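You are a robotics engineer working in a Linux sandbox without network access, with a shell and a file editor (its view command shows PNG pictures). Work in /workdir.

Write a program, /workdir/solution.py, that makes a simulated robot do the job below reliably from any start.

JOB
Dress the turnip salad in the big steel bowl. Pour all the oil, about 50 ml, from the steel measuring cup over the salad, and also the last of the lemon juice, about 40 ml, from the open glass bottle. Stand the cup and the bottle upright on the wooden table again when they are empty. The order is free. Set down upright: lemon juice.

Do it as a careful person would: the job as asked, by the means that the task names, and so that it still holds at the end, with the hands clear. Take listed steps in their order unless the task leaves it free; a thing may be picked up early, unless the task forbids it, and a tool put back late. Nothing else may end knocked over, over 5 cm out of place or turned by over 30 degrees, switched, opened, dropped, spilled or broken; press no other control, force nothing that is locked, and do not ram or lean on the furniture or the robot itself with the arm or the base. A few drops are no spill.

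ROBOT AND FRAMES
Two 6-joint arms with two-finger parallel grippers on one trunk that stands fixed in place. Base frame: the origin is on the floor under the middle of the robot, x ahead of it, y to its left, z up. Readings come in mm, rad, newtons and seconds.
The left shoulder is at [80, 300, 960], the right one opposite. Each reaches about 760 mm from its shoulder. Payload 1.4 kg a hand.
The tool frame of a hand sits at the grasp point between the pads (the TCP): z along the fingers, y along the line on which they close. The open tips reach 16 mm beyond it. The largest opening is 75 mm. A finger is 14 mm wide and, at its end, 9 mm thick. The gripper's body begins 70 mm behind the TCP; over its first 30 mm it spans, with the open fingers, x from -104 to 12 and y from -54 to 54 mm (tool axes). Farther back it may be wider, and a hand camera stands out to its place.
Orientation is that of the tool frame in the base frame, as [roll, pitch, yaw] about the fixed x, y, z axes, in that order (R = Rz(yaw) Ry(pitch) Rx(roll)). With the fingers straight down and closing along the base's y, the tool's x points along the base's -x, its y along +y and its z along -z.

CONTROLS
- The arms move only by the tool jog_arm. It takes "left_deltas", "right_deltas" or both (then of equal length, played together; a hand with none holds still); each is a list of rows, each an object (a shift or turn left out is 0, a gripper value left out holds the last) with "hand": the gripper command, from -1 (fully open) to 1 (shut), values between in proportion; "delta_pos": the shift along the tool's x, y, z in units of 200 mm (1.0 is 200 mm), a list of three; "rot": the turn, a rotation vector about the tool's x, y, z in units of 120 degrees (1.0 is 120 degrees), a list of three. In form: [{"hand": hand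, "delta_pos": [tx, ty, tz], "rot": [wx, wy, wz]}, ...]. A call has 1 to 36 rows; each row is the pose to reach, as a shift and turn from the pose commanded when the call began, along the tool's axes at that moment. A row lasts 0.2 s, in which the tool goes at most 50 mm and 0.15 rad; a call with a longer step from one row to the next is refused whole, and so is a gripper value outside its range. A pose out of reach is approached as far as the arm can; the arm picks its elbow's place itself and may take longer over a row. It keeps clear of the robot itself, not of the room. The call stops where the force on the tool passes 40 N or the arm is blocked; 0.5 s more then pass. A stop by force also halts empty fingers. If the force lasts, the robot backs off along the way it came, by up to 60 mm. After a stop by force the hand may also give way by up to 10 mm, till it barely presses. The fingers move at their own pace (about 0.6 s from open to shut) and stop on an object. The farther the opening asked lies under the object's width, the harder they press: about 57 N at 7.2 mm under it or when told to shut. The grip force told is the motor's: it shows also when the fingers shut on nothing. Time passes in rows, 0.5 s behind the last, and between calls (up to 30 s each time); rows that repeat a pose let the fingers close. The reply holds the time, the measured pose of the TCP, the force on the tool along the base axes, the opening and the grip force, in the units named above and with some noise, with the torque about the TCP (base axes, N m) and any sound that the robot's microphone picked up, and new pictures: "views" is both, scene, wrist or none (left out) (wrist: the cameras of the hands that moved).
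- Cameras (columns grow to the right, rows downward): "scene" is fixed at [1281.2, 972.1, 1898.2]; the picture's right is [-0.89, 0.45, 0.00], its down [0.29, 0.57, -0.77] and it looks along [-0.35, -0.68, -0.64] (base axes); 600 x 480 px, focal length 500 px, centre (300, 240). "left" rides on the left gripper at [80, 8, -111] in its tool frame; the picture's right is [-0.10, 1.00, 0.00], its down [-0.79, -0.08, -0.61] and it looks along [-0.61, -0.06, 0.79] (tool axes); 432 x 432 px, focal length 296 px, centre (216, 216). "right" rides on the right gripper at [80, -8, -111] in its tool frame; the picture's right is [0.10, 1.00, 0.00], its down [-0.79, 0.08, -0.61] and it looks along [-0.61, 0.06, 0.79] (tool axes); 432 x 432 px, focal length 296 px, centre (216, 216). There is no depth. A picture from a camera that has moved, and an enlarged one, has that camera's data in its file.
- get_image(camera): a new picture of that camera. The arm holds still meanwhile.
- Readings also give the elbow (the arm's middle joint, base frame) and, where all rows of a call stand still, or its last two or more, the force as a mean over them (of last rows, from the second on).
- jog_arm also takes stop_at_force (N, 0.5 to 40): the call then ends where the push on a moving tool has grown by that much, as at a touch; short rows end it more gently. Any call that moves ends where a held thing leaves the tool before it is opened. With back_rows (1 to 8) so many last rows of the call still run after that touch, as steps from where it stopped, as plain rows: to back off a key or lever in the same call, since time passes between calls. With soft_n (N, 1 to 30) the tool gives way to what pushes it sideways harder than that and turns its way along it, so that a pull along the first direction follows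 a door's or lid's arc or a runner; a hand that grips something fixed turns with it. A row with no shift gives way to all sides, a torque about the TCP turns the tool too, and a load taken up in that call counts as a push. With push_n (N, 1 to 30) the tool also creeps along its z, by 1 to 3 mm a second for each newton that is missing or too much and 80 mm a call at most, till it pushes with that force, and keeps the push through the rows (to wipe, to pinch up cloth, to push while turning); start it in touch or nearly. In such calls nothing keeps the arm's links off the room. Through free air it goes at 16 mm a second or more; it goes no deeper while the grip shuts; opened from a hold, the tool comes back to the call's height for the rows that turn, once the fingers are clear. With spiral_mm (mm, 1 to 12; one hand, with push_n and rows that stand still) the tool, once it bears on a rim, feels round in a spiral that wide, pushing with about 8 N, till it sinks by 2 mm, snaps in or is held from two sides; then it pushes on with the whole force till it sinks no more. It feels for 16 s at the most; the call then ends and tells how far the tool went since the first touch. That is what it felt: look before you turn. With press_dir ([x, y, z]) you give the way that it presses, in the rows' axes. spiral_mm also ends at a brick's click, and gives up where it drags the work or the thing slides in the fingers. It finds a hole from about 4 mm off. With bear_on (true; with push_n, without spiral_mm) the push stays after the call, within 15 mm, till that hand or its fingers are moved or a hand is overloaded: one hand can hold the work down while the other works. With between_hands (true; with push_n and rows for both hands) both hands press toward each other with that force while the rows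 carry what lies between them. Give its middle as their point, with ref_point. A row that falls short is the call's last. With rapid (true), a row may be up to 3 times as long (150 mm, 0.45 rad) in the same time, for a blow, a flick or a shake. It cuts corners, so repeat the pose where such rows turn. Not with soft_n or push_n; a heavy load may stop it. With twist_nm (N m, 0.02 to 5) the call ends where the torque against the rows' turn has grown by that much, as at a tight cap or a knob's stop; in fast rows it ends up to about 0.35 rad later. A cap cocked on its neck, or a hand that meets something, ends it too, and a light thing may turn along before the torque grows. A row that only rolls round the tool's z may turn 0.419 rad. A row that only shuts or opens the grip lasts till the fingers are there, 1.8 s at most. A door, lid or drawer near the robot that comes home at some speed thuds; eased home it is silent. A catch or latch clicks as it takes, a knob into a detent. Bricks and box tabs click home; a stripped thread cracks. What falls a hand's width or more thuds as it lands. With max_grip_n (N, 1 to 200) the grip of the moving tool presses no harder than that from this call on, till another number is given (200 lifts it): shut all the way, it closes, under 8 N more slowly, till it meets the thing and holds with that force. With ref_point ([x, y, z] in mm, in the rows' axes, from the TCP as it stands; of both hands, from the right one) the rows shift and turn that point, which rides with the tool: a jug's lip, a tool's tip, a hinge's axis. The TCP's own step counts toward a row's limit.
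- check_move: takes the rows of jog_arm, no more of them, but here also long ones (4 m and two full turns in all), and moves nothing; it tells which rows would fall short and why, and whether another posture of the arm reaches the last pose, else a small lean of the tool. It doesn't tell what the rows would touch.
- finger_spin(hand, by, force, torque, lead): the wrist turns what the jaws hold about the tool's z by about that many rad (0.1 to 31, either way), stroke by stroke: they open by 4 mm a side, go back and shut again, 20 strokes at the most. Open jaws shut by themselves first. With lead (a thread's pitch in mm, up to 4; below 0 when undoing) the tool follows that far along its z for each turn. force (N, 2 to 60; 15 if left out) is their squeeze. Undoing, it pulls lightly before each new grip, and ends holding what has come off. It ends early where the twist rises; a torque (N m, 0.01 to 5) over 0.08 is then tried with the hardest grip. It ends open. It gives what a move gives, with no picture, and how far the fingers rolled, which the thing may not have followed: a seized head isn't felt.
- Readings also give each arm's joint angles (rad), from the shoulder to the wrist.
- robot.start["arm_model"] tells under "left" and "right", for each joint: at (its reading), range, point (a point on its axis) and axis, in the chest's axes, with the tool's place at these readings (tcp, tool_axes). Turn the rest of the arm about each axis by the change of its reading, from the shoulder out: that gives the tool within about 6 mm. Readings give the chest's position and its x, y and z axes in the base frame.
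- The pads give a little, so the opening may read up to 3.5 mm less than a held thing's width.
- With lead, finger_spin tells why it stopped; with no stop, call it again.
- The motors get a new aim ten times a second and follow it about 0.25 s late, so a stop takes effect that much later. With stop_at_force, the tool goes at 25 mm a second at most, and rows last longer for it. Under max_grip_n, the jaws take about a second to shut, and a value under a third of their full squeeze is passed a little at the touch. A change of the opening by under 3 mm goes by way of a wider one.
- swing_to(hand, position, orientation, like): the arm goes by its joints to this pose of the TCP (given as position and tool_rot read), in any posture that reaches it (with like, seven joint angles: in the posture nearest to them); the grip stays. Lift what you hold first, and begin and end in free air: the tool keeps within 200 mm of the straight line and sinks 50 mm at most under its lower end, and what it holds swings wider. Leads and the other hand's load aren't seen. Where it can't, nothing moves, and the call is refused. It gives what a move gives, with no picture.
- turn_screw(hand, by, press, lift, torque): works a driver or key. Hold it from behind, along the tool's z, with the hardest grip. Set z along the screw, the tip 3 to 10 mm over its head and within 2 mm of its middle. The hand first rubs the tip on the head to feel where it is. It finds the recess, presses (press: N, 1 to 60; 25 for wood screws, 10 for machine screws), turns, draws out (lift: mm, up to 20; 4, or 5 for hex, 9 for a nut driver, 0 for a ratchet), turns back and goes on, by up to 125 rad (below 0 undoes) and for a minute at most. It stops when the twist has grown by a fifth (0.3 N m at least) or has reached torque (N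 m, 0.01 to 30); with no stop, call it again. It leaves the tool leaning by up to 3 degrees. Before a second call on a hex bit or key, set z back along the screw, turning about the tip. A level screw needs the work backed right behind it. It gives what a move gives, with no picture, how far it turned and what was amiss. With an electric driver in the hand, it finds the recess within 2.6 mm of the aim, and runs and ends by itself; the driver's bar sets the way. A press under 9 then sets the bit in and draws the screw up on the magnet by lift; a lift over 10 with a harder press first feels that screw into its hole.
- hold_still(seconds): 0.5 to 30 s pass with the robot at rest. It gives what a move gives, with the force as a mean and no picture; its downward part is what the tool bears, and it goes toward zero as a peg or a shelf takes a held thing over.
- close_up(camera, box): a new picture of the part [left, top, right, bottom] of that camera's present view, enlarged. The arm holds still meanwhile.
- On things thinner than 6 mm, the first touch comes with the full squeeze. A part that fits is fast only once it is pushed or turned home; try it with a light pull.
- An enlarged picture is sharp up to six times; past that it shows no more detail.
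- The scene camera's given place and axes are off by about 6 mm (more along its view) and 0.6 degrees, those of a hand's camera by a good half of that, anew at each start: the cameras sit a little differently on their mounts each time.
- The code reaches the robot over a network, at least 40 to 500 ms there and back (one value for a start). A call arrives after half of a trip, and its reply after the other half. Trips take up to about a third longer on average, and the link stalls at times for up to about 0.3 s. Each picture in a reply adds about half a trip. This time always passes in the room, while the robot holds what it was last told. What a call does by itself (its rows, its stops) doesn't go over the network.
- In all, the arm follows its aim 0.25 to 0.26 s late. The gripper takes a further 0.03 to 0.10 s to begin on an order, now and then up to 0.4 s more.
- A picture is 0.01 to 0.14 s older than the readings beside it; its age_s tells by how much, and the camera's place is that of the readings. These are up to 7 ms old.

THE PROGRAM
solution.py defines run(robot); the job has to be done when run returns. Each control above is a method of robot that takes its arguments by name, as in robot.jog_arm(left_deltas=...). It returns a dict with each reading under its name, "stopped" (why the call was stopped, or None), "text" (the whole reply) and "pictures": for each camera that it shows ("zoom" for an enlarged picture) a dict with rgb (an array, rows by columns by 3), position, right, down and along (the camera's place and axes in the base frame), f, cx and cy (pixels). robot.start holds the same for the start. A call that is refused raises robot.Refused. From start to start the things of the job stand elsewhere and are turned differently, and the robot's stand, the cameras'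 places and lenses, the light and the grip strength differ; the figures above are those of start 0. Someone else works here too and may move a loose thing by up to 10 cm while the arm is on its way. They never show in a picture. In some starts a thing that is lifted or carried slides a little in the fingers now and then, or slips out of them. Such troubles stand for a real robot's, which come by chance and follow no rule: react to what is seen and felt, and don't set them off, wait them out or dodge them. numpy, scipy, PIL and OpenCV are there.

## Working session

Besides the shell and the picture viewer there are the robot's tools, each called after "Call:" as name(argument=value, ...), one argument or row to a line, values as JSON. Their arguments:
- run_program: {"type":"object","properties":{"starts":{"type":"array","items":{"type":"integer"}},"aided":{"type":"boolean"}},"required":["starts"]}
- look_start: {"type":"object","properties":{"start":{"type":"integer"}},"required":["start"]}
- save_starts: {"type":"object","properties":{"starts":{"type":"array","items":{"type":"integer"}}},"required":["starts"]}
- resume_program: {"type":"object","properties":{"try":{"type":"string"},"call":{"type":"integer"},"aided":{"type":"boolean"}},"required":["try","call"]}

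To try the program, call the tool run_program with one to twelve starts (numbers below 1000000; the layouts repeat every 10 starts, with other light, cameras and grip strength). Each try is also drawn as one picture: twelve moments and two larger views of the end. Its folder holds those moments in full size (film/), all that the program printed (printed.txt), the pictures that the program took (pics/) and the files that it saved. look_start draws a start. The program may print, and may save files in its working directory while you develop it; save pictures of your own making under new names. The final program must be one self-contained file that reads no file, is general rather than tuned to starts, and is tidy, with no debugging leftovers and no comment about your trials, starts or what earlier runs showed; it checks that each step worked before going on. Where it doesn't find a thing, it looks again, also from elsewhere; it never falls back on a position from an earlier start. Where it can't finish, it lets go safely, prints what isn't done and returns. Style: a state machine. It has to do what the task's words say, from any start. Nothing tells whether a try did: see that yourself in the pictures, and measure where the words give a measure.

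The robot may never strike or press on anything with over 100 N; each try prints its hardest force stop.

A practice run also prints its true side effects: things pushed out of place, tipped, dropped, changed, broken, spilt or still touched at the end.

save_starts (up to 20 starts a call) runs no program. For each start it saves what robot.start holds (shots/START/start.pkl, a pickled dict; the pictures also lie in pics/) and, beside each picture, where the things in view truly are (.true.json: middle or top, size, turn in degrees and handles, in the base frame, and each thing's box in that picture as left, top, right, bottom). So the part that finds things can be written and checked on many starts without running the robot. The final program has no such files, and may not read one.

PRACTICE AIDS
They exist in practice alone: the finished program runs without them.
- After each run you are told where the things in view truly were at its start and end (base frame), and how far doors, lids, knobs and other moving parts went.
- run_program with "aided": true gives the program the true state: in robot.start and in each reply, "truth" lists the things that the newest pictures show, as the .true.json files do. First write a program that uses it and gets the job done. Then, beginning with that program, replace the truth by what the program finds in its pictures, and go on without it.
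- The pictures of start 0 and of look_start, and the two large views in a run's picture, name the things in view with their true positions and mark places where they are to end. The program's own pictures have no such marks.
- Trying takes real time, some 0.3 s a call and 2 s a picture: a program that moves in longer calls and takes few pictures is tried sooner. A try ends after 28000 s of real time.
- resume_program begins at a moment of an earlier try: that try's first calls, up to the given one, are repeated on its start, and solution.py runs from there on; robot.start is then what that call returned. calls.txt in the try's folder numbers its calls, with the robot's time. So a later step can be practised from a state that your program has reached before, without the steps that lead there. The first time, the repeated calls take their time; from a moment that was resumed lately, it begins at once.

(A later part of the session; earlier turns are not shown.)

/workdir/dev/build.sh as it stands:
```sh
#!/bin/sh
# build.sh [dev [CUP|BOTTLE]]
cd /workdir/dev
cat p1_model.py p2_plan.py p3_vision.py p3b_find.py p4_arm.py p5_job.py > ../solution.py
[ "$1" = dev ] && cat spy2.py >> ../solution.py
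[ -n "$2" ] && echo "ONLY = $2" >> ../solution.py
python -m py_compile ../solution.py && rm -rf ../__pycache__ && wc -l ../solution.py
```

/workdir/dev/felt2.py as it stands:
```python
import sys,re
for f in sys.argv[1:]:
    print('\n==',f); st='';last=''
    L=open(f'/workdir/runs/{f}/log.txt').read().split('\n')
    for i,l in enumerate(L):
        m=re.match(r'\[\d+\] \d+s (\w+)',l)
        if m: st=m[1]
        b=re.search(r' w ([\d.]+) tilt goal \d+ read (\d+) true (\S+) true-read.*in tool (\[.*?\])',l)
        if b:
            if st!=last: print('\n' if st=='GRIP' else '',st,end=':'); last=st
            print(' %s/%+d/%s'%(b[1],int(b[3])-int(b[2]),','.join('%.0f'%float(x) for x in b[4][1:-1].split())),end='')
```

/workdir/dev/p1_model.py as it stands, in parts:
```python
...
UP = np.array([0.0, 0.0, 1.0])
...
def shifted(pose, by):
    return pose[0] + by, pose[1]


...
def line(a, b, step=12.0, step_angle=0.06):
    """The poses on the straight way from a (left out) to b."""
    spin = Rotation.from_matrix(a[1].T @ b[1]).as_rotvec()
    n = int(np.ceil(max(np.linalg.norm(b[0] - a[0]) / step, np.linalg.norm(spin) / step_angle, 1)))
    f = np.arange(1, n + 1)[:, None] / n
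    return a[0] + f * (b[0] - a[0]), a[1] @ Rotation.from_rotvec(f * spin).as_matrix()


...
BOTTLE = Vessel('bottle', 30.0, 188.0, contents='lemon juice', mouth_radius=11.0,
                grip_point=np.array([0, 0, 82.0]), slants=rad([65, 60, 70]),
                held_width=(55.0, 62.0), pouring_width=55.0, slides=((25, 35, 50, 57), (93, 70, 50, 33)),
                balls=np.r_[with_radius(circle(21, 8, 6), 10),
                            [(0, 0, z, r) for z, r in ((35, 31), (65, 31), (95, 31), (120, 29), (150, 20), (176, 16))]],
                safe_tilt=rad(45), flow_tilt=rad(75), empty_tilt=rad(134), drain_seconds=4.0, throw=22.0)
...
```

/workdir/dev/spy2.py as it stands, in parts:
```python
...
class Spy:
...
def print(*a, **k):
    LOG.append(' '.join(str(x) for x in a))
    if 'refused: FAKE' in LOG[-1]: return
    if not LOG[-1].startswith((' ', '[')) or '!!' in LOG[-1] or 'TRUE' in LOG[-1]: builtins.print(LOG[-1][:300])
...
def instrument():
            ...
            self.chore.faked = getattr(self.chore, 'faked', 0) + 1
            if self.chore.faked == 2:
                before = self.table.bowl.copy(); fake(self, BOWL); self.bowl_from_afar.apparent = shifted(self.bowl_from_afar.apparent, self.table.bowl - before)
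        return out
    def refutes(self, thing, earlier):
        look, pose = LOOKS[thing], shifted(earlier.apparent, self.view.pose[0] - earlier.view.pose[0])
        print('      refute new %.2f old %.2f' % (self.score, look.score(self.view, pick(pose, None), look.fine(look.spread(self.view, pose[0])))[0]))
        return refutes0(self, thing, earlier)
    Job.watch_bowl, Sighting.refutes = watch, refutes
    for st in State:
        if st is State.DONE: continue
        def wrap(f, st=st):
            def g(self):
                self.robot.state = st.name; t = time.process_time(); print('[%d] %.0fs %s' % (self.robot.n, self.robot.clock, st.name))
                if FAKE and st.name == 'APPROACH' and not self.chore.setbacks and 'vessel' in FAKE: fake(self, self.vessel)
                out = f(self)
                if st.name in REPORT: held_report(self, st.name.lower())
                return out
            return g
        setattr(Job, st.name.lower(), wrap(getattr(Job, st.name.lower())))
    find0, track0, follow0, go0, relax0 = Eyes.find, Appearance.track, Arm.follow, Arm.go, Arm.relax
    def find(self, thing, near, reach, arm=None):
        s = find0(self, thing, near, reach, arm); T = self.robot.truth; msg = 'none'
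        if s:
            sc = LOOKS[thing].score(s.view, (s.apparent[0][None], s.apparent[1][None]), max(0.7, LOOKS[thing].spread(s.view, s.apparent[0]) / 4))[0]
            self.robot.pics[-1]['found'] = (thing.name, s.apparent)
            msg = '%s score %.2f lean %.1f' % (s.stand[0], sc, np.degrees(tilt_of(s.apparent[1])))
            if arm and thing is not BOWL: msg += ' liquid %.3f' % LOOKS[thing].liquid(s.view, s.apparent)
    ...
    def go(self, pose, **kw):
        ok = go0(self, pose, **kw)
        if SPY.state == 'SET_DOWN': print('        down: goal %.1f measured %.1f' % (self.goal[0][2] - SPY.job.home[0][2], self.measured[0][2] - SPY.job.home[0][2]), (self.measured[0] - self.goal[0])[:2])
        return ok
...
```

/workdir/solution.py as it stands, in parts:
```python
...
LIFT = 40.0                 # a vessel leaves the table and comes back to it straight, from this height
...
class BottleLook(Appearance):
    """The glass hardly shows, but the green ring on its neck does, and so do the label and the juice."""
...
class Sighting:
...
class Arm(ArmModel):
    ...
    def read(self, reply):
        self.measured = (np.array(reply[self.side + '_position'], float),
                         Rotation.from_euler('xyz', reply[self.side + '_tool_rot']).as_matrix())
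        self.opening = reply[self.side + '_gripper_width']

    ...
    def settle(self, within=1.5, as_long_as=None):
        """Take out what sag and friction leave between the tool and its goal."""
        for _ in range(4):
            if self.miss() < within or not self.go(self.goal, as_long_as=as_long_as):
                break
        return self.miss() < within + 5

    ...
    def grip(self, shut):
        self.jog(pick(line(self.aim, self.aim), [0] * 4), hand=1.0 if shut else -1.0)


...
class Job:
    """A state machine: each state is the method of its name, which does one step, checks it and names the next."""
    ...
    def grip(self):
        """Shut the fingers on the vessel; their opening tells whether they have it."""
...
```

```bash
cd /workdir/dev; ls old; mkdir -p old/v21; cp p1_model.py p2_plan.py p3_vision.py p3b_find.py p4_arm.py p5_job.py spy2.py old/v21/; cp ../solution.py old/v21/solution.py; cat p4_arm.py; sed -n 75,125p p5_job.py
```

```text
p1_handle.py
p1_model.py
p2_handle.py
p2_plan.py
p2_v3.py
p3_v4.py
p3_vision.py
p3b_find.py
p3b_handle.py
p3b_v2.py
p3b_v4.py
p4_arm.py
p5_job_v2.py
v15
v16
v17
v18
v19
v20


# ---------------------------------------------------------------- driving an arm

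ROW_SECONDS, MAX_ROWS = 0.2, 36
MAX_GIVE = 0.2


class Arm(ArmModel):
    """One arm of the robot. Its joints give under load, so it tells apart the pose that is wanted (goal),
    the pose that was commanded to get there (aim) and the pose that is read (measured)."""

    def __init__(self, robot, side):
        super().__init__(side)
        self.robot = robot
        self.read(robot.start)
        self.aim = self.goal = self.measured
        self.blocked = False        # whether the last call was stopped by what the arm met

    def read(self, reply):
        self.measured = (np.array(reply[self.side + '_position'], float),
                         Rotation.from_euler('xyz', reply[self.side + '_tool_rot']).as_matrix())
        self.opening = reply[self.side + '_gripper_width']

    def give(self, pose):
        """By how much each joint's command lies beyond the pose."""
        return np.clip(self.joints(self.aim)[0] - self.joints(pose)[0], -MAX_GIVE, MAX_GIVE)

    def deltas(self, rows, hand):
        """The poses as rows for jog_arm, with steps put in where they lie too far apart."""
        poses = [self.aim] + [pick(rows, i) for i in range(len(rows[0]))]
        shift, spin = compose(invert(self.aim), join(*[line(a, b, 48.0, 0.145) for a, b in zip(poses, poses[1:])]))
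        spin = Rotation.from_matrix(spin).as_rotvec()
        deltas = [{'delta_pos': (s / 200).tolist(), 'rot': (w / rad(120)).tolist()} for s, w in zip(shift, spin)]
        return deltas if hand is None else [dict(row, hand=hand) for row in deltas]

    def jog(self, rows, hand=None):
        """Go through the poses in one call; tells whether it ran to its end. A refused call may have moved the arm,
        so the command is then worked out anew from the readings, and the rest of the rows is sent again."""
        give = self.give(self.measured)
        for _ in range(ATTEMPTS):
            try:
                reply = self.robot.jog_arm(**{self.side + '_deltas': self.deltas(rows, hand)})
                break
            except self.robot.Refused as refusal:
                print(f'A move of the {self.side} arm was refused: {refusal}')
            self.read(insist(self.robot, 'hold_still', seconds=0.5))
            self.aim = self.pose(self.joints(self.measured)[0] + give)
            apart = np.linalg.norm(rows[0] - self.aim[0], axis=1) + 200 * angle_between(rows[1], self.aim[1])
            rows = pick(rows, slice(np.argmin(apart), None))
        else:
            self.goal, self.blocked = self.measured, False
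            return False
        self.read(reply)
        self.blocked = bool(reply['stopped'])
        if not reply['stopped'] and 'out of reach' not in reply['text']:
            self.aim = pick(rows, -1)
            return True
        self.goal = self.measured
        self.aim = self.goal if 'now the measured one' in reply['text'] else self.pose(self.joints(self.goal)[0] + give)
        return False

    def follow(self, path, speed=160.0, spin=0.55, rows_per_call=MAX_ROWS - 6, adapt=True, as_long_as=None):
        """Go smoothly along the path at speed (mm/s) and spin (rad/s) at most; tells whether it got to the end.
        With adapt, each call makes up for the give that the joints showed at the end of the last one.
        The test as_long_as is made after each call."""
        p, R = np.vstack([self.goal[0], path[0]]), np.concatenate([self.goal[1][None], path[1]])
        seconds = np.maximum(np.linalg.norm(np.diff(p, axis=0), axis=1) / speed, angle_between(R[:-1], R[1:]) / spin)
        clock = np.r_[0, np.cumsum(seconds + 1e-6)]
        calls = int(np.ceil(clock[-1] / (ROW_SECONDS * (rows_per_call - 2))))
        n = int(np.ceil(clock[-1] / calls / ROW_SECONDS)) + 2
        pace = np.minimum(np.minimum(np.arange(1, n + 1), np.arange(n, 0, -1)) / 3, 1)
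        for call in range(calls):
            index = np.interp((call + np.cumsum(pace) / pace.sum()) / calls * clock[-1], clock, np.arange(len(clock)))
            i = np.minimum(index.astype(int), len(p) - 2)
            f = (index - i)[:, None]
            step = Rotation.from_matrix(np.swapaxes(R[i], 1, 2) @ R[i + 1]).as_rotvec()
            rows = p[i] + f * (p[i + 1] - p[i]), R[i] @ Rotation.from_rotvec(f * step).as_matrix()
            give = self.give(self.goal)
            if adapt:
                blend = np.minimum(np.arange(1, n + 1) / min(n, 5), 1)[:, None]
                give = give + blend * (self.give(self.measured) - give)
            q = np.clip(self.joints(rows)[0] + give, JOINT_LOW + 0.015, JOINT_HIGH - 0.015)
            q[:, 2] = np.maximum(q[:, 2], FOREARM_BEND + 0.1)
            if not self.jog(self.pose(q)):
                return False
            self.goal = pick(rows, -1)
            if as_long_as and not as_long_as():
                return False
        return True

    def go(self, pose, **options):
        return self.follow(line(self.goal, pose), **options)

    def miss(self):
        return np.linalg.norm(self.goal[0] - self.measured[0])

    def on_track(self):
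        return self.miss() < 35

    def settle(self, within=1.5, as_long_as=None):
        """Take out what sag and friction leave between the tool and its goal."""
        for _ in range(4):
            if self.miss() < within or not self.go(self.goal, as_long_as=as_long_as):
                break
        return self.miss() < within + 5

    def lower_to_touch(self, lowest):
        """Go down in short steps until the tool stays behind; tells whether it did so above the given height."""
        lag = max(self.measured[0][2] - self.goal[0][2], 0)
        for _ in range(int(self.goal[0][2] - lowest) // 5 + 4):
            self.go(shifted(self.goal, -5 * UP), adapt=False)
            if self.blocked or self.measured[0][2] - self.goal[0][2] > lag + 11:
                return True
            if self.measured[0][2] < lowest:
                break
        return False

    def relax(self, give):
        """Stay where the tool is, with the command only so far beyond it as an empty hand needs."""
        self.goal = self.measured
        self.jog(line(self.aim, self.pose(self.joints(self.goal)[0] + give), 6.0))

    def grip(self, shut):
        self.jog(pick(line(self.aim, self.aim), [0] * 4), hand=1.0 if shut else -1.0)
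            while state is not State.DONE:
                state = getattr(self, state.name.lower())()
        except self.robot.Refused as refusal:
            print(f'The controller goes on refusing, so the robot stays as it is: {refusal}')
        for chore in self.chores:
            if not chore.empty:
                print(f'Not done: the {chore.vessel.contents} was not seen to be all poured ({chore.trouble}).')
            if not chore.stands:
                print(f'Not done: the {chore.vessel.name} was not seen standing on the table ({chore.trouble}).')

    # ---- helpers

    def note(self, trouble, state):
        """Count and report a setback, and go on to the state."""
        print(f'{self.vessel.name}: {trouble}')
        self.chore.trouble = trouble
        self.chore.setbacks += 1
        return state

    def holding(self):
        return self.vessel.held_width[0] <= self.arm.opening <= self.vessel.held_width[1]

    def slide(self):
        """How far the vessel has slid down in the fingers, going by their opening and by what was seen."""
        return max(0.0 if self.holding() else np.interp(self.arm.opening, *self.vessel.slides), self.seen_slide)

    def over_home(self):
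        return np.linalg.norm((self.arm.measured[0] - self.home[0])[:2]) < 25

    def arms_nearest(self, position):
        return sorted(self.arms, key=lambda arm: np.linalg.norm(arm.base - position))

    def travel(self, arm, pose):
        path = plan_travel(arm, self.table, arm.goal, pose)
        return path is not None and arm.follow(path)

    def bear(self, path):
        """Take the vessel gently along the path, as long as it is held well."""
        return self.arm.follow(path, 70.0, 0.45, rows_per_call=10, as_long_as=self.holding)

    def look_from_above(self, arm, thing, near, reach=170):
        """Find the thing with the hand's camera, from one side after another, and note where it stands."""
        heights = [thing.height] if thing is BOWL else [thing.height, 0]
        points = near + np.concatenate([circle(thing.radius + 20, z, 8) for z in heights])
        if thing is CUP and thing in self.table.standing:
            points = np.r_[points, place(self.table.standing[CUP], CupLook.handle[0][::12])]
        for aside in (0.0, 0.7, -0.7):
            pose = plan_overview(arm, self.table, points, aside)
            if pose is not None and self.travel(arm, pose):
                sighting = self.eyes.find(thing, near, reach, arm)
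                if sighting:
```

```bash
cd /workdir/dev; grep -n "def slide" -A48 p3b_find.py; grep -n "def pattern" -A22 p3_vision.py
```

```text
187:    def slide(self, view, pose, later):
188-        """How far the bottle, held at this pose in the view, has slid down in a later picture by the same hand.
189-        The label's pattern tells, on the near side or through the glass."""
190-        pose = self.facing(view, pick(pose, None))
191-        side, around, z = grid([-30, 30], rad(np.linspace(-36, 36, 19)), np.arange(36, 112))
192-        label = np.c_[side * np.cos(around), side * np.sin(around), z]
193-        down, back, nod = grid(np.arange(-9, 46, 1.5), [-4, 0, 4], rad([-6, 0, 6]))
194-        lean = turn('y', nod)
195-        moves = self.grip_point + np.outer(back, [1, 0, 0]) - rotate(lean, self.grip_point + np.outer(down, UP)), lean
196-        was, now = view.at(view.pattern, pose, label)[0], view.at(later.pattern, compose(pose, moves), label)
197-        return down[np.argmax(now @ was / (np.linalg.norm(now, axis=1) + 1))]
198-
199-    def liquid(self, view, pose):
200-        """How much yellower the foot is than the table beside it."""
201-        pose = pick(self.facing(view, (pose[0][None], pose[1][None])), 0)
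202-        inside, beside = [np.stack(grid([-15, -5, 5], across, [5, 10]), -1)
203-                          for across in ([-12, -4, 4, 12], [-48, -40, 40, 48])]
204-        return np.median(view.at(view.yellowness, pose, inside)) - np.median(view.at(view.yellowness, pose, beside))
205-
206-
207-LOOKS = {BOWL: BowlLook(), CUP: CupLook(), BOTTLE: BottleLook()}
208-
209-
210-@dataclass
211-class Sighting:
212-    view: View
213-    apparent: tuple         # the pose that fits the picture; it leans as much as the camera's aim is off
214-    stand: tuple            # the same, set level
215-    score: float
216-
217-    def on_table(self, thing, height):
218-        """The stand, moved along the line of sight until it is on a table of this height."""
219-        ray = LOOKS[thing].top(self.stand) - self.view.pose[0]
220-        return shifted(self.stand, ray * (height - self.stand[0][2]) / ray[2])
221-
222-    def refutes(self, thing, earlier):
223-        """Whether this pose fits the picture clearly better than that of an earlier sighting by the same fixed camera.
224-        Where a part of the thing is hidden, a pose beside the right one may fit a little better."""
225-        look, pose = LOOKS[thing], shifted(earlier.apparent, self.view.pose[0] - earlier.view.pose[0])
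226-        return self.score > look.score(self.view, pick(pose, None), look.fine(look.spread(self.view, pose[0])))[0] + 0.2
227-
228-
229-def levelled(thing, apparent, pivot):
230-    """The pose of a standing thing that appears to lean, with the lean taken out by a turn about the pivot."""
231-    back = lean_of(apparent[1]).T
232-    return pivot + back @ (apparent[0] - pivot), back @ apparent[1] if thing is CUP else np.eye(3)
233-
234-
235-class Eyes:
87:    def pattern(self):
88-        """From -1 to 1: how much lighter each pixel is than those round it, whatever the light."""
89-        grey = np.log(self.rgb.mean(-1) + 0.05)
90-        return np.tanh((cv2.GaussianBlur(grey, (0, 0), 2) - cv2.GaussianBlur(grey, (0, 0), 6)) / 0.04) * self.free
91-
92-    def edges(self, spread):
93-        """The edges' directions as doubled angles, scaled by the contrast nearby and spread over so many pixels."""
94-        if spread not in self.fields:
95-            gx, gy = self.gradients
96-            power = (gx * gx + gy * gy).sum(-1)
97-            scale = np.sqrt(power + 1e-6) * (np.sqrt(cv2.GaussianBlur(power, (0, 0), 5)) + 1.0)
98-            field = np.dstack([(gx * gx - gy * gy).sum(-1), 2 * (gx * gy).sum(-1)]) * (self.free / scale)[..., None]
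99-            self.fields[spread] = cv2.GaussianBlur(field, (0, 0), spread) * float(np.sqrt(1 + spread ** 2 / 2))
100-        return self.fields[spread]
101-
102-    def trace(self, pose, outline):
103-        """The pixels of an outline's points, and its normals there."""
104-        pixels = self.project(place(pose, outline[0]))
105-        ahead = unit(self.project(place(pose, outline[0] + outline[1])) - pixels)
106-        return pixels, ahead[..., ::-1] * [-1, 1]
107-
108-    def edge_strength(self, pixels, normals, spread):
109-        field, nx, ny = self.sample(self.edges(spread), pixels), normals[..., 0], normals[..., 1]
```

```bash
cd /workdir/dev; python - <<'E'
s=open('spy2.py').read()
s=s.replace("""    Job.watch_bowl, Sighting.refutes = watch, refutes
""","""    Job.watch_bowl, Sighting.refutes = watch, refutes
    bear0, slide0 = Job.bear, BottleLook.slide
    def bear(self, path):
        if FAKE and 'slide' in FAKE and SPY.state == 'LIFT' and self.vessel is BOTTLE and not hasattr(self, 'slid'):
            self.slid = d = SPY.dice.choice([15, 22, 28]); print('FAKE slide of', d); arm = self.arm
            arm.grip(shut=False); arm.go(shifted(arm.goal, d * UP), speed=50.0); arm.settle(); arm.grip(shut=True)
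            path = line(arm.goal, shifted(self.home, LIFT * UP))
        return bear0(self, path)
    def slide(self, *a):
        out = slide0(self, *a); print('seen slide', out); return out
    Job.bear, BottleLook.slide = bear, slide
""")
open('spy2.py','w').write(s)
E
grep -n "^LIFT\|LIFT =" *.py; grep -n "^CUP = \|^BOTTLE = " -A12 p1_model.py; ./build.sh dev; cat >> ../solution.py <<'E'
FAKE = ('slide',)
REPORT = ('GRIP', 'LIFT', 'CARRY', 'SET_DOWN')
KEEP = lambda p: p['tag'].startswith(('dbg', 'held', 'LIFT'))
E
```

```text
p2_plan.py:7:LIFT = 40.0                 # a vessel leaves the table and comes back to it straight, from this height
p5_job.py:20:    LIFT = auto()
266:CUP = Vessel('measuring cup', 39.0, 52.0, contents='oil', mouth_radius=38.0,
267-             grip_point=np.array([0, 0, 50.0]), slants=rad([34, 40, 46, 52]),
268-             held_width=(3.7, 10.0), pouring_width=1.0, slides=((1.0, 3.7), (29, 19)),
269-             balls=np.r_[with_radius(circle(33, 46, 10), 7), with_radius(circle(30, 6, 10), 8),
270-                         [(85, 0, HANDLE_HEIGHT, 9), (117, 0, HANDLE_HEIGHT, 9)]],
271-             safe_tilt=rad(20), flow_tilt=rad(33), empty_tilt=rad(116), drain_seconds=6.0, throw=5.0)
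272:BOTTLE = Vessel('bottle', 30.0, 188.0, contents='lemon juice', mouth_radius=11.0,
273-                grip_point=np.array([0, 0, 82.0]), slants=rad([65, 60, 70]),
274-                held_width=(55.0, 62.0), pouring_width=55.0, slides=((25, 35, 50, 57), (93, 70, 50, 33)),
275-                balls=np.r_[with_radius(circle(21, 8, 6), 10),
276-                            [(0, 0, z, r) for z, r in ((35, 31), (65, 31), (95, 31), (120, 29), (150, 20), (176, 16))]],
277-                safe_tilt=rad(45), flow_tilt=rad(75), empty_tilt=rad(134), drain_seconds=4.0, throw=22.0)
278-
279-
280-def cylinder_distance(points, radius, height):
281-    side = np.linalg.norm(points[..., :2], axis=-1) - radius
282-    top = points[..., 2] - height
283-    return np.hypot(np.maximum(side, 0), np.maximum(top, 0)) + np.minimum(np.maximum(side, top), 0)
284-
1762 ../solution.py
```

Call:
run_program(
  starts=[131070,357912,823547,294714],
  aided=true,
)

```text
start 131070: the program ran to its end; ended at 419 s after 297 calls; force stops 0; side effects: none; picture: runs/024_start131070/film.png
truly, at the start (base frame, mm): measuring cup middle [642.0, 225.0, 916.0], turned -31.0 degrees; steel salad bowl middle [582.0, -75.0, 953.0], turned 85.0 degrees; prep table top [946.0, 58.0, 890.0], turned 90.0 degrees; lemon juice bottle middle [578.0, -412.0, 984.0], turned -101.0 degrees; small glass prep bowl middle [753.0, 370.0, 913.0], turned 90.0 degrees; lemon juice bottle cap middle [770.0, -330.0, 901.0], turned 90.0 degrees; small glass prep bowl middle [764.0, 473.0, 913.0], turned 130.0 degrees; measuring tablespoon middle [832.0, 163.0, 900.0], turned 38.0 degrees
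truly, at the end (base frame, mm): measuring cup middle [642.0, 219.0, 916.0], turned -30.0 degrees; steel salad bowl middle [582.0, -75.0, 953.0], turned 85.0 degrees; prep table top [946.0, 58.0, 890.0], turned 90.0 degrees; lemon juice bottle middle [572.0, -412.0, 984.0], turned -88.0 degrees
truly, parts that move: processor spindle turns from 0 (shut) to 360 (open) degrees: 0 at the start, 0 to 0 on the way, 0 at the end
      TRUE MOVE measuring cup [ 0. -2. -6.] tilt 0
FAKE slide of 22
seen slide 22.5
bottle: it was seen to have slid in the fingers
seen slide 30.0
bottle: it was seen to have slid in the fingers
      TRUE MOVE lemon juice bottle [ 4. -1. -6.] tilt 0
seen slide 0.0
end 297 419.2

start 357912: the program ran to its end; ended at 399 s after 248 calls; force stops 0; side effects: none; picture: runs/024_start357912/film.png
truly, at the start (base frame, mm): measuring cup middle [485.0, 256.0, 916.0], turned -91.0 degrees; steel salad bowl middle [618.0, -22.0, 953.0], turned 90.0 degrees; prep table top [896.0, 58.0, 890.0], turned 90.0 degrees; lemon juice bottle middle [525.0, -233.0, 984.0], turned -73.0 degrees; small glass prep bowl middle [703.0, 370.0, 913.0], turned 90.0 degrees; lemon juice bottle cap middle [720.0, -330.0, 901.0], turned 90.0 degrees; small glass prep bowl middle [714.0, 473.0, 913.0], turned 130.0 degrees
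truly, at the end (base frame, mm): measuring cup middle [497.0, 253.0, 916.0], turned -89.0 degrees; steel salad bowl middle [618.0, -22.0, 953.0], turned 90.0 degrees; prep table top [896.0, 58.0, 890.0], turned 90.0 degrees; lemon juice bottle middle [544.0, -228.0, 984.0], turned -62.0 degrees
      TRUE MOVE measuring cup [ 0. -2. -4.] tilt 0
FAKE slide of 28
seen slide 28.5
bottle: it was seen to have slid in the fingers
      TRUE MOVE lemon juice bottle [ 5. -1. -1.] tilt 0
seen slide 0.0
      TRUE MOVE lemon juice bottle [ 4.  1. -1.] tilt 0
end 248 398.8

start 823547: the program ran to its end; ended at 355 s after 246 calls; force stops 0; side effects: none; picture: runs/024_start823547/film.png
truly, at the start (base frame, mm): measuring cup middle [553.0, 208.0, 916.0], turned 56.0 degrees; steel salad bowl middle [568.0, -22.0, 953.0], turned 90.0 degrees; prep table top [846.0, 58.0, 890.0], turned 90.0 degrees; lemon juice bottle middle [498.0, -192.0, 984.0], turned -175.0 degrees; small glass prep bowl middle [653.0, 370.0, 913.0], turned 90.0 degrees; lemon juice bottle cap middle [670.0, -330.0, 901.0], turned 90.0 degrees; small glass prep bowl middle [664.0, 473.0, 913.0], turned 130.0 degrees; measuring tablespoon middle [732.0, 163.0, 900.0], turned 38.0 degrees; small glass prep bowl middle [749.0, 261.0, 913.0], turned 170.0 degrees
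truly, at the end (base frame, mm): measuring cup middle [571.0, 211.0, 916.0], turned 61.0 degrees; steel salad bowl middle [568.0, -22.0, 953.0], turned 90.0 degrees; prep table top [846.0, 58.0, 890.0], turned 90.0 degrees; lemon juice bottle middle [506.0, -194.0, 984.0], turned -176.0 degrees; small glass prep bowl middle [653.0, 370.0, 913.0], turned 90.0 degrees
      TRUE MOVE measuring cup [  3.   3. -13.] tilt 0
FAKE slide of 22
seen slide 19.5
bottle: it was seen to have slid in the fingers
seen slide 0.0
      TRUE MOVE lemon juice bottle [ 4.  1. -1.] tilt 0
end 246 355.4

start 294714: the program ran to its end; ended at 453 s after 325 calls; force stops 0; side effects: none; picture: runs/024_start294714/film.png
truly, at the start (base frame, mm): measuring cup middle [519.0, 277.0, 916.0], turned -108.0 degrees; steel salad bowl middle [514.0, -113.0, 953.0], turned -87.0 degrees; prep table top [846.0, 58.0, 890.0], turned 90.0 degrees; lemon juice bottle middle [554.0, -295.0, 984.0], turned -109.0 degrees; small glass prep bowl middle [653.0, 370.0, 913.0], turned 90.0 degrees; lemon juice bottle cap middle [670.0, -330.0, 901.0], turned 90.0 degrees; small glass prep bowl middle [664.0, 473.0, 913.0], turned 130.0 degrees; measuring tablespoon middle [732.0, 163.0, 900.0], turned 38.0 degrees; small glass prep bowl middle [749.0, 261.0, 913.0], turned 170.0 degrees
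truly, at the end (base frame, mm): measuring cup middle [527.0, 276.0, 916.0], turned -111.0 degrees; steel salad bowl middle [514.0, -113.0, 953.0], turned -87.0 degrees; prep table top [846.0, 58.0, 890.0], turned 90.0 degrees; lemon juice bottle middle [552.0, -287.0, 984.0], turned -114.0 degrees; small glass prep bowl middle [653.0, 370.0, 913.0], turned 90.0 degrees
truly, parts that move: processor spindle turns from 0 (shut) to 360 (open) degrees: 0 at the start, 0 to 0 on the way, 0 at the end
      TRUE MOVE measuring cup [-1. -3. -8.] tilt 0
FAKE slide of 22
seen slide 21.0
bottle: it was seen to have slid in the fingers
      TRUE MOVE lemon juice bottle [ 4. -3. -1.] tilt 0
seen slide 30.0
bottle: it was seen to have slid in the fingers
      TRUE MOVE lemon juice bottle [-1.  2. -4.] tilt 0
seen slide 0.0
      TRUE MOVE lemon juice bottle [ 4.  1. -1.] tilt 0
end 325 453.2
```

```bash
cd /workdir; for s in 131070 294714; do echo == $s; grep -n "seen slide\|\] lift\|\] grip \|\] carry\|set_down\|FAKE\|bottle:" runs/024_start$s/log.txt | cut -c1-260; done
```

```text
== 131070
34:      [54] grip     miss [-0.4 -0.4 -0. ] sag [-0.9  0.2 -5.7] w 5.8 tilt goal 3 read 4 true 1 true-read [  0.6   7.4 -13.6] in tool [11.   5.2  9.6] lip-bowl [-16.6 303.4 -77.6] gap 162
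37:      [56] lift     miss [-2.5  0.4  0.9] sag [-3.1  0.6 -4.8] w 5.8 tilt goal 3 read 3 true 1 true-read [  0.7   6.7 -13.3] in tool [10.3  4.6  9.6] lip-bowl [-15.  297.9 -36.3] gap 150
53:      [68] carry    miss [-1.5  0.8 -1.4] sag [-4.9  2.5 -7.7] w 5.4 tilt goal 22 read 21 true 20 true-read [  6.8   4.1 -19.2] in tool [15.   6.3 12.8] lip-bowl [-82.3  59.4  82.5] gap 35
96:      [99] set_down miss [-0.2 -0.2  1.4] sag [-0.5  0.6 -3.6] w 4.4 tilt goal 5 read 5 true 5 true-read [  1.9   5.1 -14.6] in tool [ 9.8  3.5 11.6] lip-bowl [-12.2 300.5 -73.3] gap 161
128:      [140] grip     miss [ 0.8 -0.8  1.1] sag [-0.5  0.1  4.1] w 59.0 tilt goal 6 read 6 true 1 true-read [  7.5   5.3 -19.8] in tool [16.4  7.7 12.3] lip-bowl [ -20.7 -322.    60.2] gap 182
130:FAKE slide of 22
137:seen slide 22.5
138:bottle: it was seen to have slid in the fingers
139:      [149] lift     miss [-1.9  1.2 -6.8] sag [ -6.5   2.  -37.1] w 59.3 tilt goal 6 read 5 true 1 true-read [  6.9   3.4 -41. ] in tool [36.   6.5 20. ] lip-bowl [ -21.6 -322.6   71.7] gap 182
152:      [156] set_down miss [ -3.9   0.5 -13.1] sag [-4.5  1.4 -9.4] w 59.3 tilt goal 8 read 6 true 0 true-read [  8.6   4.  -38.8] in tool [33.8  7.3 20.1] lip-bowl [ -22.3 -323.3   60.4] gap 183
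178:      [193] grip     miss [ 0.6 -0.6 -0.8] sag [-0.6  0.2  0.2] w 59.1 tilt goal 6 read 6 true 0 true-read [  8.2   5.3 -17.7] in tool [14.1  7.6 12.4] lip-bowl [ -22.6 -323.2   60.3] gap 183
183:seen slide 30.0
184:bottle: it was seen to have slid in the fingers
185:      [199] lift     miss [-0.8  0.3 -1.8] sag [ -6.7   0.8 -36.5] w 59.2 tilt goal 6 read 6 true 2 true-read [ -3.4   5.4 -38.7] in tool [37.8  6.1  8.8] lip-bowl [ -35.  -322.3   78.4] gap 182
196:      [205] set_down miss [ -5.7   0.4 -14.8] sag [ -6.2   0.9 -14.7] w 59.2 tilt goal 8 read 5 true 2 true-read [ -2.7   7.1 -37.3] in tool [36.2  7.9  8.9] lip-bowl [ -36.4 -320.7   66.6] gap 181
222:      [243] grip     miss [ 0.7 -0.4  0.2] sag [-1.4  0.   2.4] w 58.8 tilt goal 6 read 6 true 0 true-read [  8.7   3.9 -19. ] in tool [15.2  6.5 13.4] lip-bowl [ -33.7 -321.    60.2] gap 181
226:seen slide 0.0
227:      [248] lift     miss [-2.1  1.  -2. ] sag [ -7.5   2.1 -36.3] w 58.8 tilt goal 6 read 5 true 1 true-read [  8.3   4.6 -21.8] in tool [17.8  7.1 14.2] lip-bowl [ -35.2 -319.4   95.6] gap 180
245:      [262] carry    miss [-2.5  0.3  0.2] sag [ -4.4   2.7 -14.1] w 57.5 tilt goal 64 read 63 true 65 true-read [  7.9  -2.3 -15.1] in tool [ 2.3  7.  15.5] lip-bowl [-85.5 -44.1 112.3] gap 57
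284:      [290] set_down miss [-0.4 -1.3 -0.3] sag [-2.2 -0.9  1.6] w 57.4 tilt goal 8 read 8 true 1 true-read [ 14.7   3.2 -24.9] in tool [19.4  7.4 20.3] lip-bowl [ -29.  -324.6   59.5] gap 184
== 294714
34:      [54] grip     miss [0.4 0.2 1.6] sag [ 0.5 -0.4  0.5] w 5.0 tilt goal 3 read 3 true 1 true-read [  9.8  -3.8 -11.4] in tool [-0.2  5.3 14.6] lip-bowl [ -5.3 409.6 -73.1] gap 206
37:      [56] lift     miss [-4.7 -0.5 -4.3] sag [-4.2 -0.9 -3.8] w 5.0 tilt goal 3 read 2 true 2 true-read [  9.2  -3.1 -11.1] in tool [ 0.1  5.6 13.7] lip-bowl [  5.6 398.3 -38.8] gap 196
54:      [69] carry    miss [-2.5  1.9 -1.1] sag [-4.4  5.  -6.9] w 4.1 tilt goal 23 read 22 true 21 true-read [ 15.2  -3.3 -20.4] in tool [10.1  6.8 22.6] lip-bowl [-68.5  68.6  81.1] gap 34
105:      [104] set_down miss [ 0.1 -0.3  1.1] sag [ 0.1 -0.9  1.4] w 2.5 tilt goal 4 read 4 true 10 true-read [  6.3  -4.9 -15.7] in tool [ 2.9  1.1 17.4] lip-bowl [ -5.6 413.1 -66.5] gap 202
138:      [150] grip     miss [ 0.   0.1 -0.5] sag [-0.4 -1.5  2.8] w 58.1 tilt goal 1 read 0 true 1 true-read [-5.6  1.2  5.8] in tool [-3.3  3.3 -6.7] lip-bowl [  43.2 -166.9   61.9] gap 29
140:FAKE slide of 22
147:seen slide 21.0
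148:bottle: it was seen to have slid in the fingers
149:      [159] lift     miss [-3.9  0.2 -5.4] sag [ -9.2   0.5 -27.6] w 58.8 tilt goal 1 read 2 true 2 true-read [ -7.    1.1 -18.3] in tool [19.   3.8  2.8] lip-bowl [  46.7 -173.4   72.7] gap 28
166:      [168] set_down miss [ 0.1 -0.2 -0.5] sag [-0.8 -1.1  2.1] w 58.8 tilt goal 2 read 2 true 3 true-read [ -5.3   1.2 -17.2] in tool [17.4  3.8  2.7] lip-bowl [  28.1 -173.8   62.5] gap 31
196:      [213] grip     miss [-1.  -1.  -2.6] sag [ 2.1 -2.  -3.3] w 57.9 tilt goal 0 read 1 true 1 true-read [-4.7  1.8  7.8] in tool [-5.5  3.5 -6.6] lip-bowl [  51.2 -167.2   61.8] gap 31
201:seen slide 30.0
202:bottle: it was seen to have slid in the fingers
203:      [219] lift     miss [-0.3  1.1 -1.2] sag [-10.8  -0.6 -29. ] w 57.7 tilt goal 0 read 1 true 2 true-read [-12.4  -1.2 -21.6] in tool [24.6  4.  -1.3] lip-bowl [  48.4 -173.1   73.9] gap 30
212:      [224] set_down miss [ -8.5   0.7 -12.9] sag [ -5.5   0.  -14.9] w 57.7 tilt goal 1 read 2 true 2 true-read [-12.7  -1.1 -21.5] in tool [24.6  4.  -1. ] lip-bowl [  47.3 -175.3   65.6] gap 30
242:      [269] grip     miss [ 0.7 -0.3 -2.6] sag [ 2.3 -1.9  1.1] w 57.7 tilt goal 3 read 3 true 1 true-read [-5.1 -0.5 -0.2] in tool [ 1.4  3.8 -3.1] lip-bowl [  22.4 -189.9   61.2] gap 26
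246:seen slide 0.0
247:      [274] lift     miss [-0.4 -0.2 -0.3] sag [ -4.   -2.  -21.1] w 57.7 tilt goal 3 read 3 true 1 true-read [-5.1 -1.7 -0.5] in tool [ 2.1  3.1 -3.9] lip-bowl [  22.1 -190.4  103.4] gap 24
264:      [287] carry    miss [ 1.1 -0.6 -1.7] sag [ -0.3  -4.8 -11.4] w 57.7 tilt goal 64 read 64 true 62 true-read [-4.4  1.5  0.9] in tool [ 4.2  2.2 -0.2] lip-bowl [-99.8 -21.6 107. ] gap 63
310:      [318] set_down miss [-0.1 -0.8  0.6] sag [ 1.2 -2.5  1.5] w 57.2 tilt goal 4 read 4 true 2 true-read [-4.1  1.5  6.2] in tool [-5.5  4.1 -3.4] lip-bowl [  20.1 -186.2   61.9] gap 25
```

```bash
cd /workdir; for s in 357912 823547; do echo == $s; grep -n "seen slide\|\] lift\|\] grip \|\] carry\|set_down\|FAKE\|bottle:\|\] flow" runs/024_start$s/log.txt | cut -c1-260; done; python dev/felt2.py 024 2>&1 | tail -20
```

```text
== 357912
32:      [49] grip     miss [-0.6  0.4 -1.6] sag [0.8 0.2 4.5] w 7.4 tilt goal 2 read 1 true 0 true-read [ 4.2 -1.1 -2.6] in tool [-1.7  1.8  4.4] lip-bowl [-158.7  298.   -74.2] gap 125
36:      [52] lift     miss [-1.3  1.2 -0.5] sag [ -6.4   1.6 -12.8] w 7.3 tilt goal 2 read 2 true 1 true-read [ 3.9 -1.2 -3.4] in tool [-1.1  1.4  4.9] lip-bowl [-150.   289.5  -34. ] gap 115
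52:      [64] carry    miss [-0.7 -1.1 -1.2] sag [-2.5  2.1 -7.6] w 6.6 tilt goal 23 read 22 true 24 true-read [ 8.9  1.2 -9.7] in tool [ 4.8  6.9 10.2] lip-bowl [-76.5  50.4  85.4] gap 38
56:      [67] flow     miss [  1.2   0.1 -12.2] sag [ -2.   -1.1 -19.9] w 6.5 tilt goal 52 read 51 true 51 true-read [ 8.2  1.7 -9.4] in tool [3.9 9.5 7.2] lip-bowl [-4.6  2.9 59.8] gap 29
59:      [70] flow     miss [-0.3  0.2  0.3] sag [  1.3  -5.  -23. ] w 6.7 tilt goal 75 read 75 true 74 true-read [ 10.3   3.9 -12.5] in tool [-1.1 15.1  7.1] lip-bowl [-3.9  0.5 45.3] gap 34
63:      [74] flow     miss [-4.2  0.6  9. ] sag [ 1.6 -1.  -1.1] w 6.6 tilt goal 116 read 117 true 114 true-read [ 14.1   5.1 -11.6] in tool [-9.7 14.   8.3] lip-bowl [ 2.5  5.8 69.4] gap 70
96:      [95] set_down miss [ 0.1 -0.4  0.3] sag [ 1.6 -0.6  5.8] w 6.3 tilt goal 5 read 5 true 7 true-read [ 5.7 -1.7 -2.5] in tool [-2.7  2.3  5.5] lip-bowl [-154.7  302.   -71.6] gap 119
130:      [140] grip     miss [ 0.2 -1.  -0.3] sag [0.3 0.2 1.3] w 59.2 tilt goal 4 read 4 true 1 true-read [ 0.3 -1.7 -9.8] in tool [ 9.4 -1.2  2.9] lip-bowl [-107.7 -197.1   61. ] gap 75
132:FAKE slide of 28
141:seen slide 28.5
142:bottle: it was seen to have slid in the fingers
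143:      [151] lift     miss [-2.2 -0.7 -5. ] sag [ -8.4  -2.2 -33.9] w 59.3 tilt goal 4 read 3 true 2 true-read [ -0.6  -3.  -39.1] in tool [37.5 -1.  11.3] lip-bowl [-107.3 -196.9   67.3] gap 77
160:      [160] set_down miss [-0.1 -0.4 -0.4] sag [-0.1  0.6  0.1] w 59.3 tilt goal 7 read 7 true 3 true-read [  3.3  -3.4 -38. ] in tool [36.4 -1.9 11.7] lip-bowl [-107.9 -201.3   61.1] gap 72
186:      [196] grip     miss [ 1.1 -0.2  0.7] sag [-0.3 -1.3  3.2] w 58.6 tilt goal 4 read 4 true 0 true-read [  0.5  -4.4 -10.4] in tool [10.2 -3.9  2.7] lip-bowl [ -96.8 -199.2   61.1] gap 71
190:seen slide 0.0
191:      [201] lift     miss [-2.7 -0.4 -1.5] sag [ -8.2  -1.8 -33.6] w 58.6 tilt goal 4 read 3 true 1 true-read [  0.1  -3.2 -12.2] in tool [11.9 -2.6  3.3] lip-bowl [ -98.6 -196.5   97.2] gap 71
207:      [213] carry    miss [-2.5 -1.1  6.3] sag [ -2.1   2.9 -13.9] w 58.4 tilt goal 64 read 63 true 62 true-read [  5.1  -1.6 -10.2] in tool [3.6 7.8 7.6] lip-bowl [-84.  -53.5 119.6] gap 66
211:      [216] flow     miss [ 2.  -2.1  0.3] sag [  1.    1.  -13.6] w 58.4 tilt goal 88 read 87 true 87 true-read [  6.4  -3.7 -10.5] in tool [0.4 8.  9.9] lip-bowl [-23.  -28.7  87.4] gap 63
214:      [219] flow     miss [-0.3  0.7  1.2] sag [  1.8   0.7 -11.6] w 58.3 tilt goal 109 read 109 true 109 true-read [ 7.6 -4.7 -9.9] in tool [-2.8  6.7 11.2] lip-bowl [-12.  -21.   72.5] gap 71
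217:      [222] flow     miss [ 1.2  1.1 -2.3] sag [  4.9   1.1 -11.6] w 58.3 tilt goal 136 read 136 true 136 true-read [  9.6  -4.  -10.2] in tool [-8.5  1.9 11.7] lip-bowl [-21.1 -22.1  49.6] gap 50
247:      [241] set_down miss [-0.1  0.2 -0.2] sag [-0.7 -0.8  2.9] w 57.3 tilt goal 6 read 6 true 3 true-read [  1.7  -4.2 -10.8] in tool [10.5 -3.9  3.6] lip-bowl [ -98.  -200.4   61.3] gap 68
== 823547
34:      [53] grip     miss [ 1.  -0.5 -2.2] sag [ 0.9 -1.   4.1] w 7.5 tilt goal 3 read 3 true 1 true-read [ 5.2 -3.7  7.7] in tool [-7.6 -5.1 -4. ] lip-bowl [ -0.6 217.7 -72.9] gap 46
38:      [56] lift     miss [-0.2  0.2 -0.9] sag [ -4.7   0.4 -14.5] w 7.5 tilt goal 3 read 4 true 0 true-read [ 4.5 -4.3  6.7] in tool [-6.5 -5.4 -3.6] lip-bowl [  1.3 212.  -33.1] gap 35
53:      [67] carry    miss [-0.5 -1.5 -0.9] sag [-6.   2.6 -9.6] w 6.5 tilt goal 22 read 21 true 29 true-read [ -1.  -10.4  12.8] in tool [-13.3  -8.9  -3.8] lip-bowl [-85.9  48.1 100.8] gap 53
57:      [70] flow     miss [ 2.7  1.6 -0.1] sag [ -0.5   4.3 -12. ] w 6.0 tilt goal 46 read 46 true 54 true-read [ -5.2 -11.3  13.6] in tool [-18.   -3.2  -2.1] lip-bowl [-18.9   9.4  88.3] gap 54
60:      [73] flow     miss [-0.6 -0.8  3.8] sag [  4.5  -0.7 -17.8] w 5.9 tilt goal 80 read 80 true 85 true-read [-11.9 -10.6  12.6] in tool [-19.7   4.3  -1.6] lip-bowl [-13.3  -1.6  63.1] gap 56
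64:      [77] flow     miss [ 0.4  1.  -0.9] sag [ 2.2 -0.1 -3.1] w 5.5 tilt goal 116 read 117 true 118 true-read [-17.1 -11.1  10. ] in tool [-18.1  13.4   3.1] lip-bowl [-18.5  -0.7  73.5] gap 74
92:      [95] set_down miss [0.2 0.3 0.2] sag [ 0.9 -0.4  6.2] w 5.4 tilt goal 3 read 3 true 15 true-read [ 8.5 -3.7  9.2] in tool [-11.3  -5.8  -3. ] lip-bowl [-14.8 231.3 -60.8] gap 42
125:      [140] grip     miss [0.6 0.3 0.3] sag [-1.3 -0.2  2.2] w 58.3 tilt goal 4 read 4 true 2 true-read [-5.5 -7.8  3.2] in tool [ 1.5 -0.4 -9.9] lip-bowl [ -72.3 -155.4   62. ] gap 31
127:FAKE slide of 22
134:seen slide 19.5
135:bottle: it was seen to have slid in the fingers
136:      [149] lift     miss [-0.8 -0.7 -1.4] sag [ -6.6  -2.1 -23.9] w 58.4 tilt goal 4 read 4 true 1 true-read [ -6.2  -7.9 -21.1] in tool [23.3  1.5  0.9] lip-bowl [ -71.5 -155.2   75.9] gap 33
149:      [156] set_down miss [-3.7 -1.  -8.6] sag [-4.6 -2.  -6.4] w 58.4 tilt goal 5 read 4 true 1 true-read [ -7.1  -7.5 -20.6] in tool [22.9  2.4  0.5] lip-bowl [ -73.4 -155.3   60.9] gap 34
173:      [193] grip     miss [-0.4  0.6 -0.1] sag [-3.7 -0.5  0.4] w 57.4 tilt goal 3 read 3 true 1 true-read [-7.4 -7.9  2.9] in tool [  2.1   0.1 -11. ] lip-bowl [ -78.2 -160.9   61.2] gap 35
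177:seen slide 0.0
178:      [198] lift     miss [-1.3 -1.1 -3. ] sag [ -7.8  -3.9 -26.3] w 57.4 tilt goal 3 read 3 true 1 true-read [-6.6 -7.3  1.8] in tool [ 2.8 -0.1 -9.6] lip-bowl [ -73.1 -159.9   97.2] gap 37
195:      [211] carry    miss [-0.7 -1.5 -0.1] sag [ -1.5  -5.3 -13.9] w 57.4 tilt goal 64 read 64 true 67 true-read [-2.4 -9.   2.7] in tool [-0.3 -3.6 -9. ] lip-bowl [-90.5 -44.8 107.2] gap 56
199:      [214] flow     miss [-3.   1.7 -1. ] sag [ -2.   -2.8 -14.6] w 57.4 tilt goal 87 read 87 true 90 true-read [-2.3 -9.4  2.2] in tool [-0.8 -3.3 -9.3] lip-bowl [-41.3 -11.7  78.5] gap 53
202:      [217] flow     miss [ 0.6 -0.1  0.1] sag [  0.7   1.6 -10.6] w 57.4 tilt goal 112 read 112 true 115 true-read [  0.1 -10.4   2.7] in tool [ -1.6  -0.8 -10.6] lip-bowl [-16.8  -6.1  65.4] gap 64
205:      [220] flow     miss [ 2.9  0.8 -3.8] sag [  2.9   3.7 -11.6] w 57.4 tilt goal 135 read 136 true 138 true-read [  1.3 -13.   -0. ] in tool [ -2.6  -1.1 -12.7] lip-bowl [ -9.7 -11.1  44.2] gap 44
235:      [239] set_down miss [0.3 0.4 0.2] sag [-3.8 -0.5  0.4] w 57.4 tilt goal 5 read 4 true 2 true-read [-7.4 -6.8 -0.4] in tool [ 4.3  1.  -9. ] lip-bowl [ -81.8 -164.1   61.9] gap 32

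== 024
Traceback (most recent call last):
  File "/workdir/dev/felt2.py", line 4, in <module>
    L=open(f'/workdir/runs/{f}/log.txt').read().split('\n')
      ~~~~^^^^^^^^^^^^^^^^^^^^^^^^^^^^^^
FileNotFoundError: [Errno 2] No such file or directory: '/workdir/runs/024/log.txt'
```

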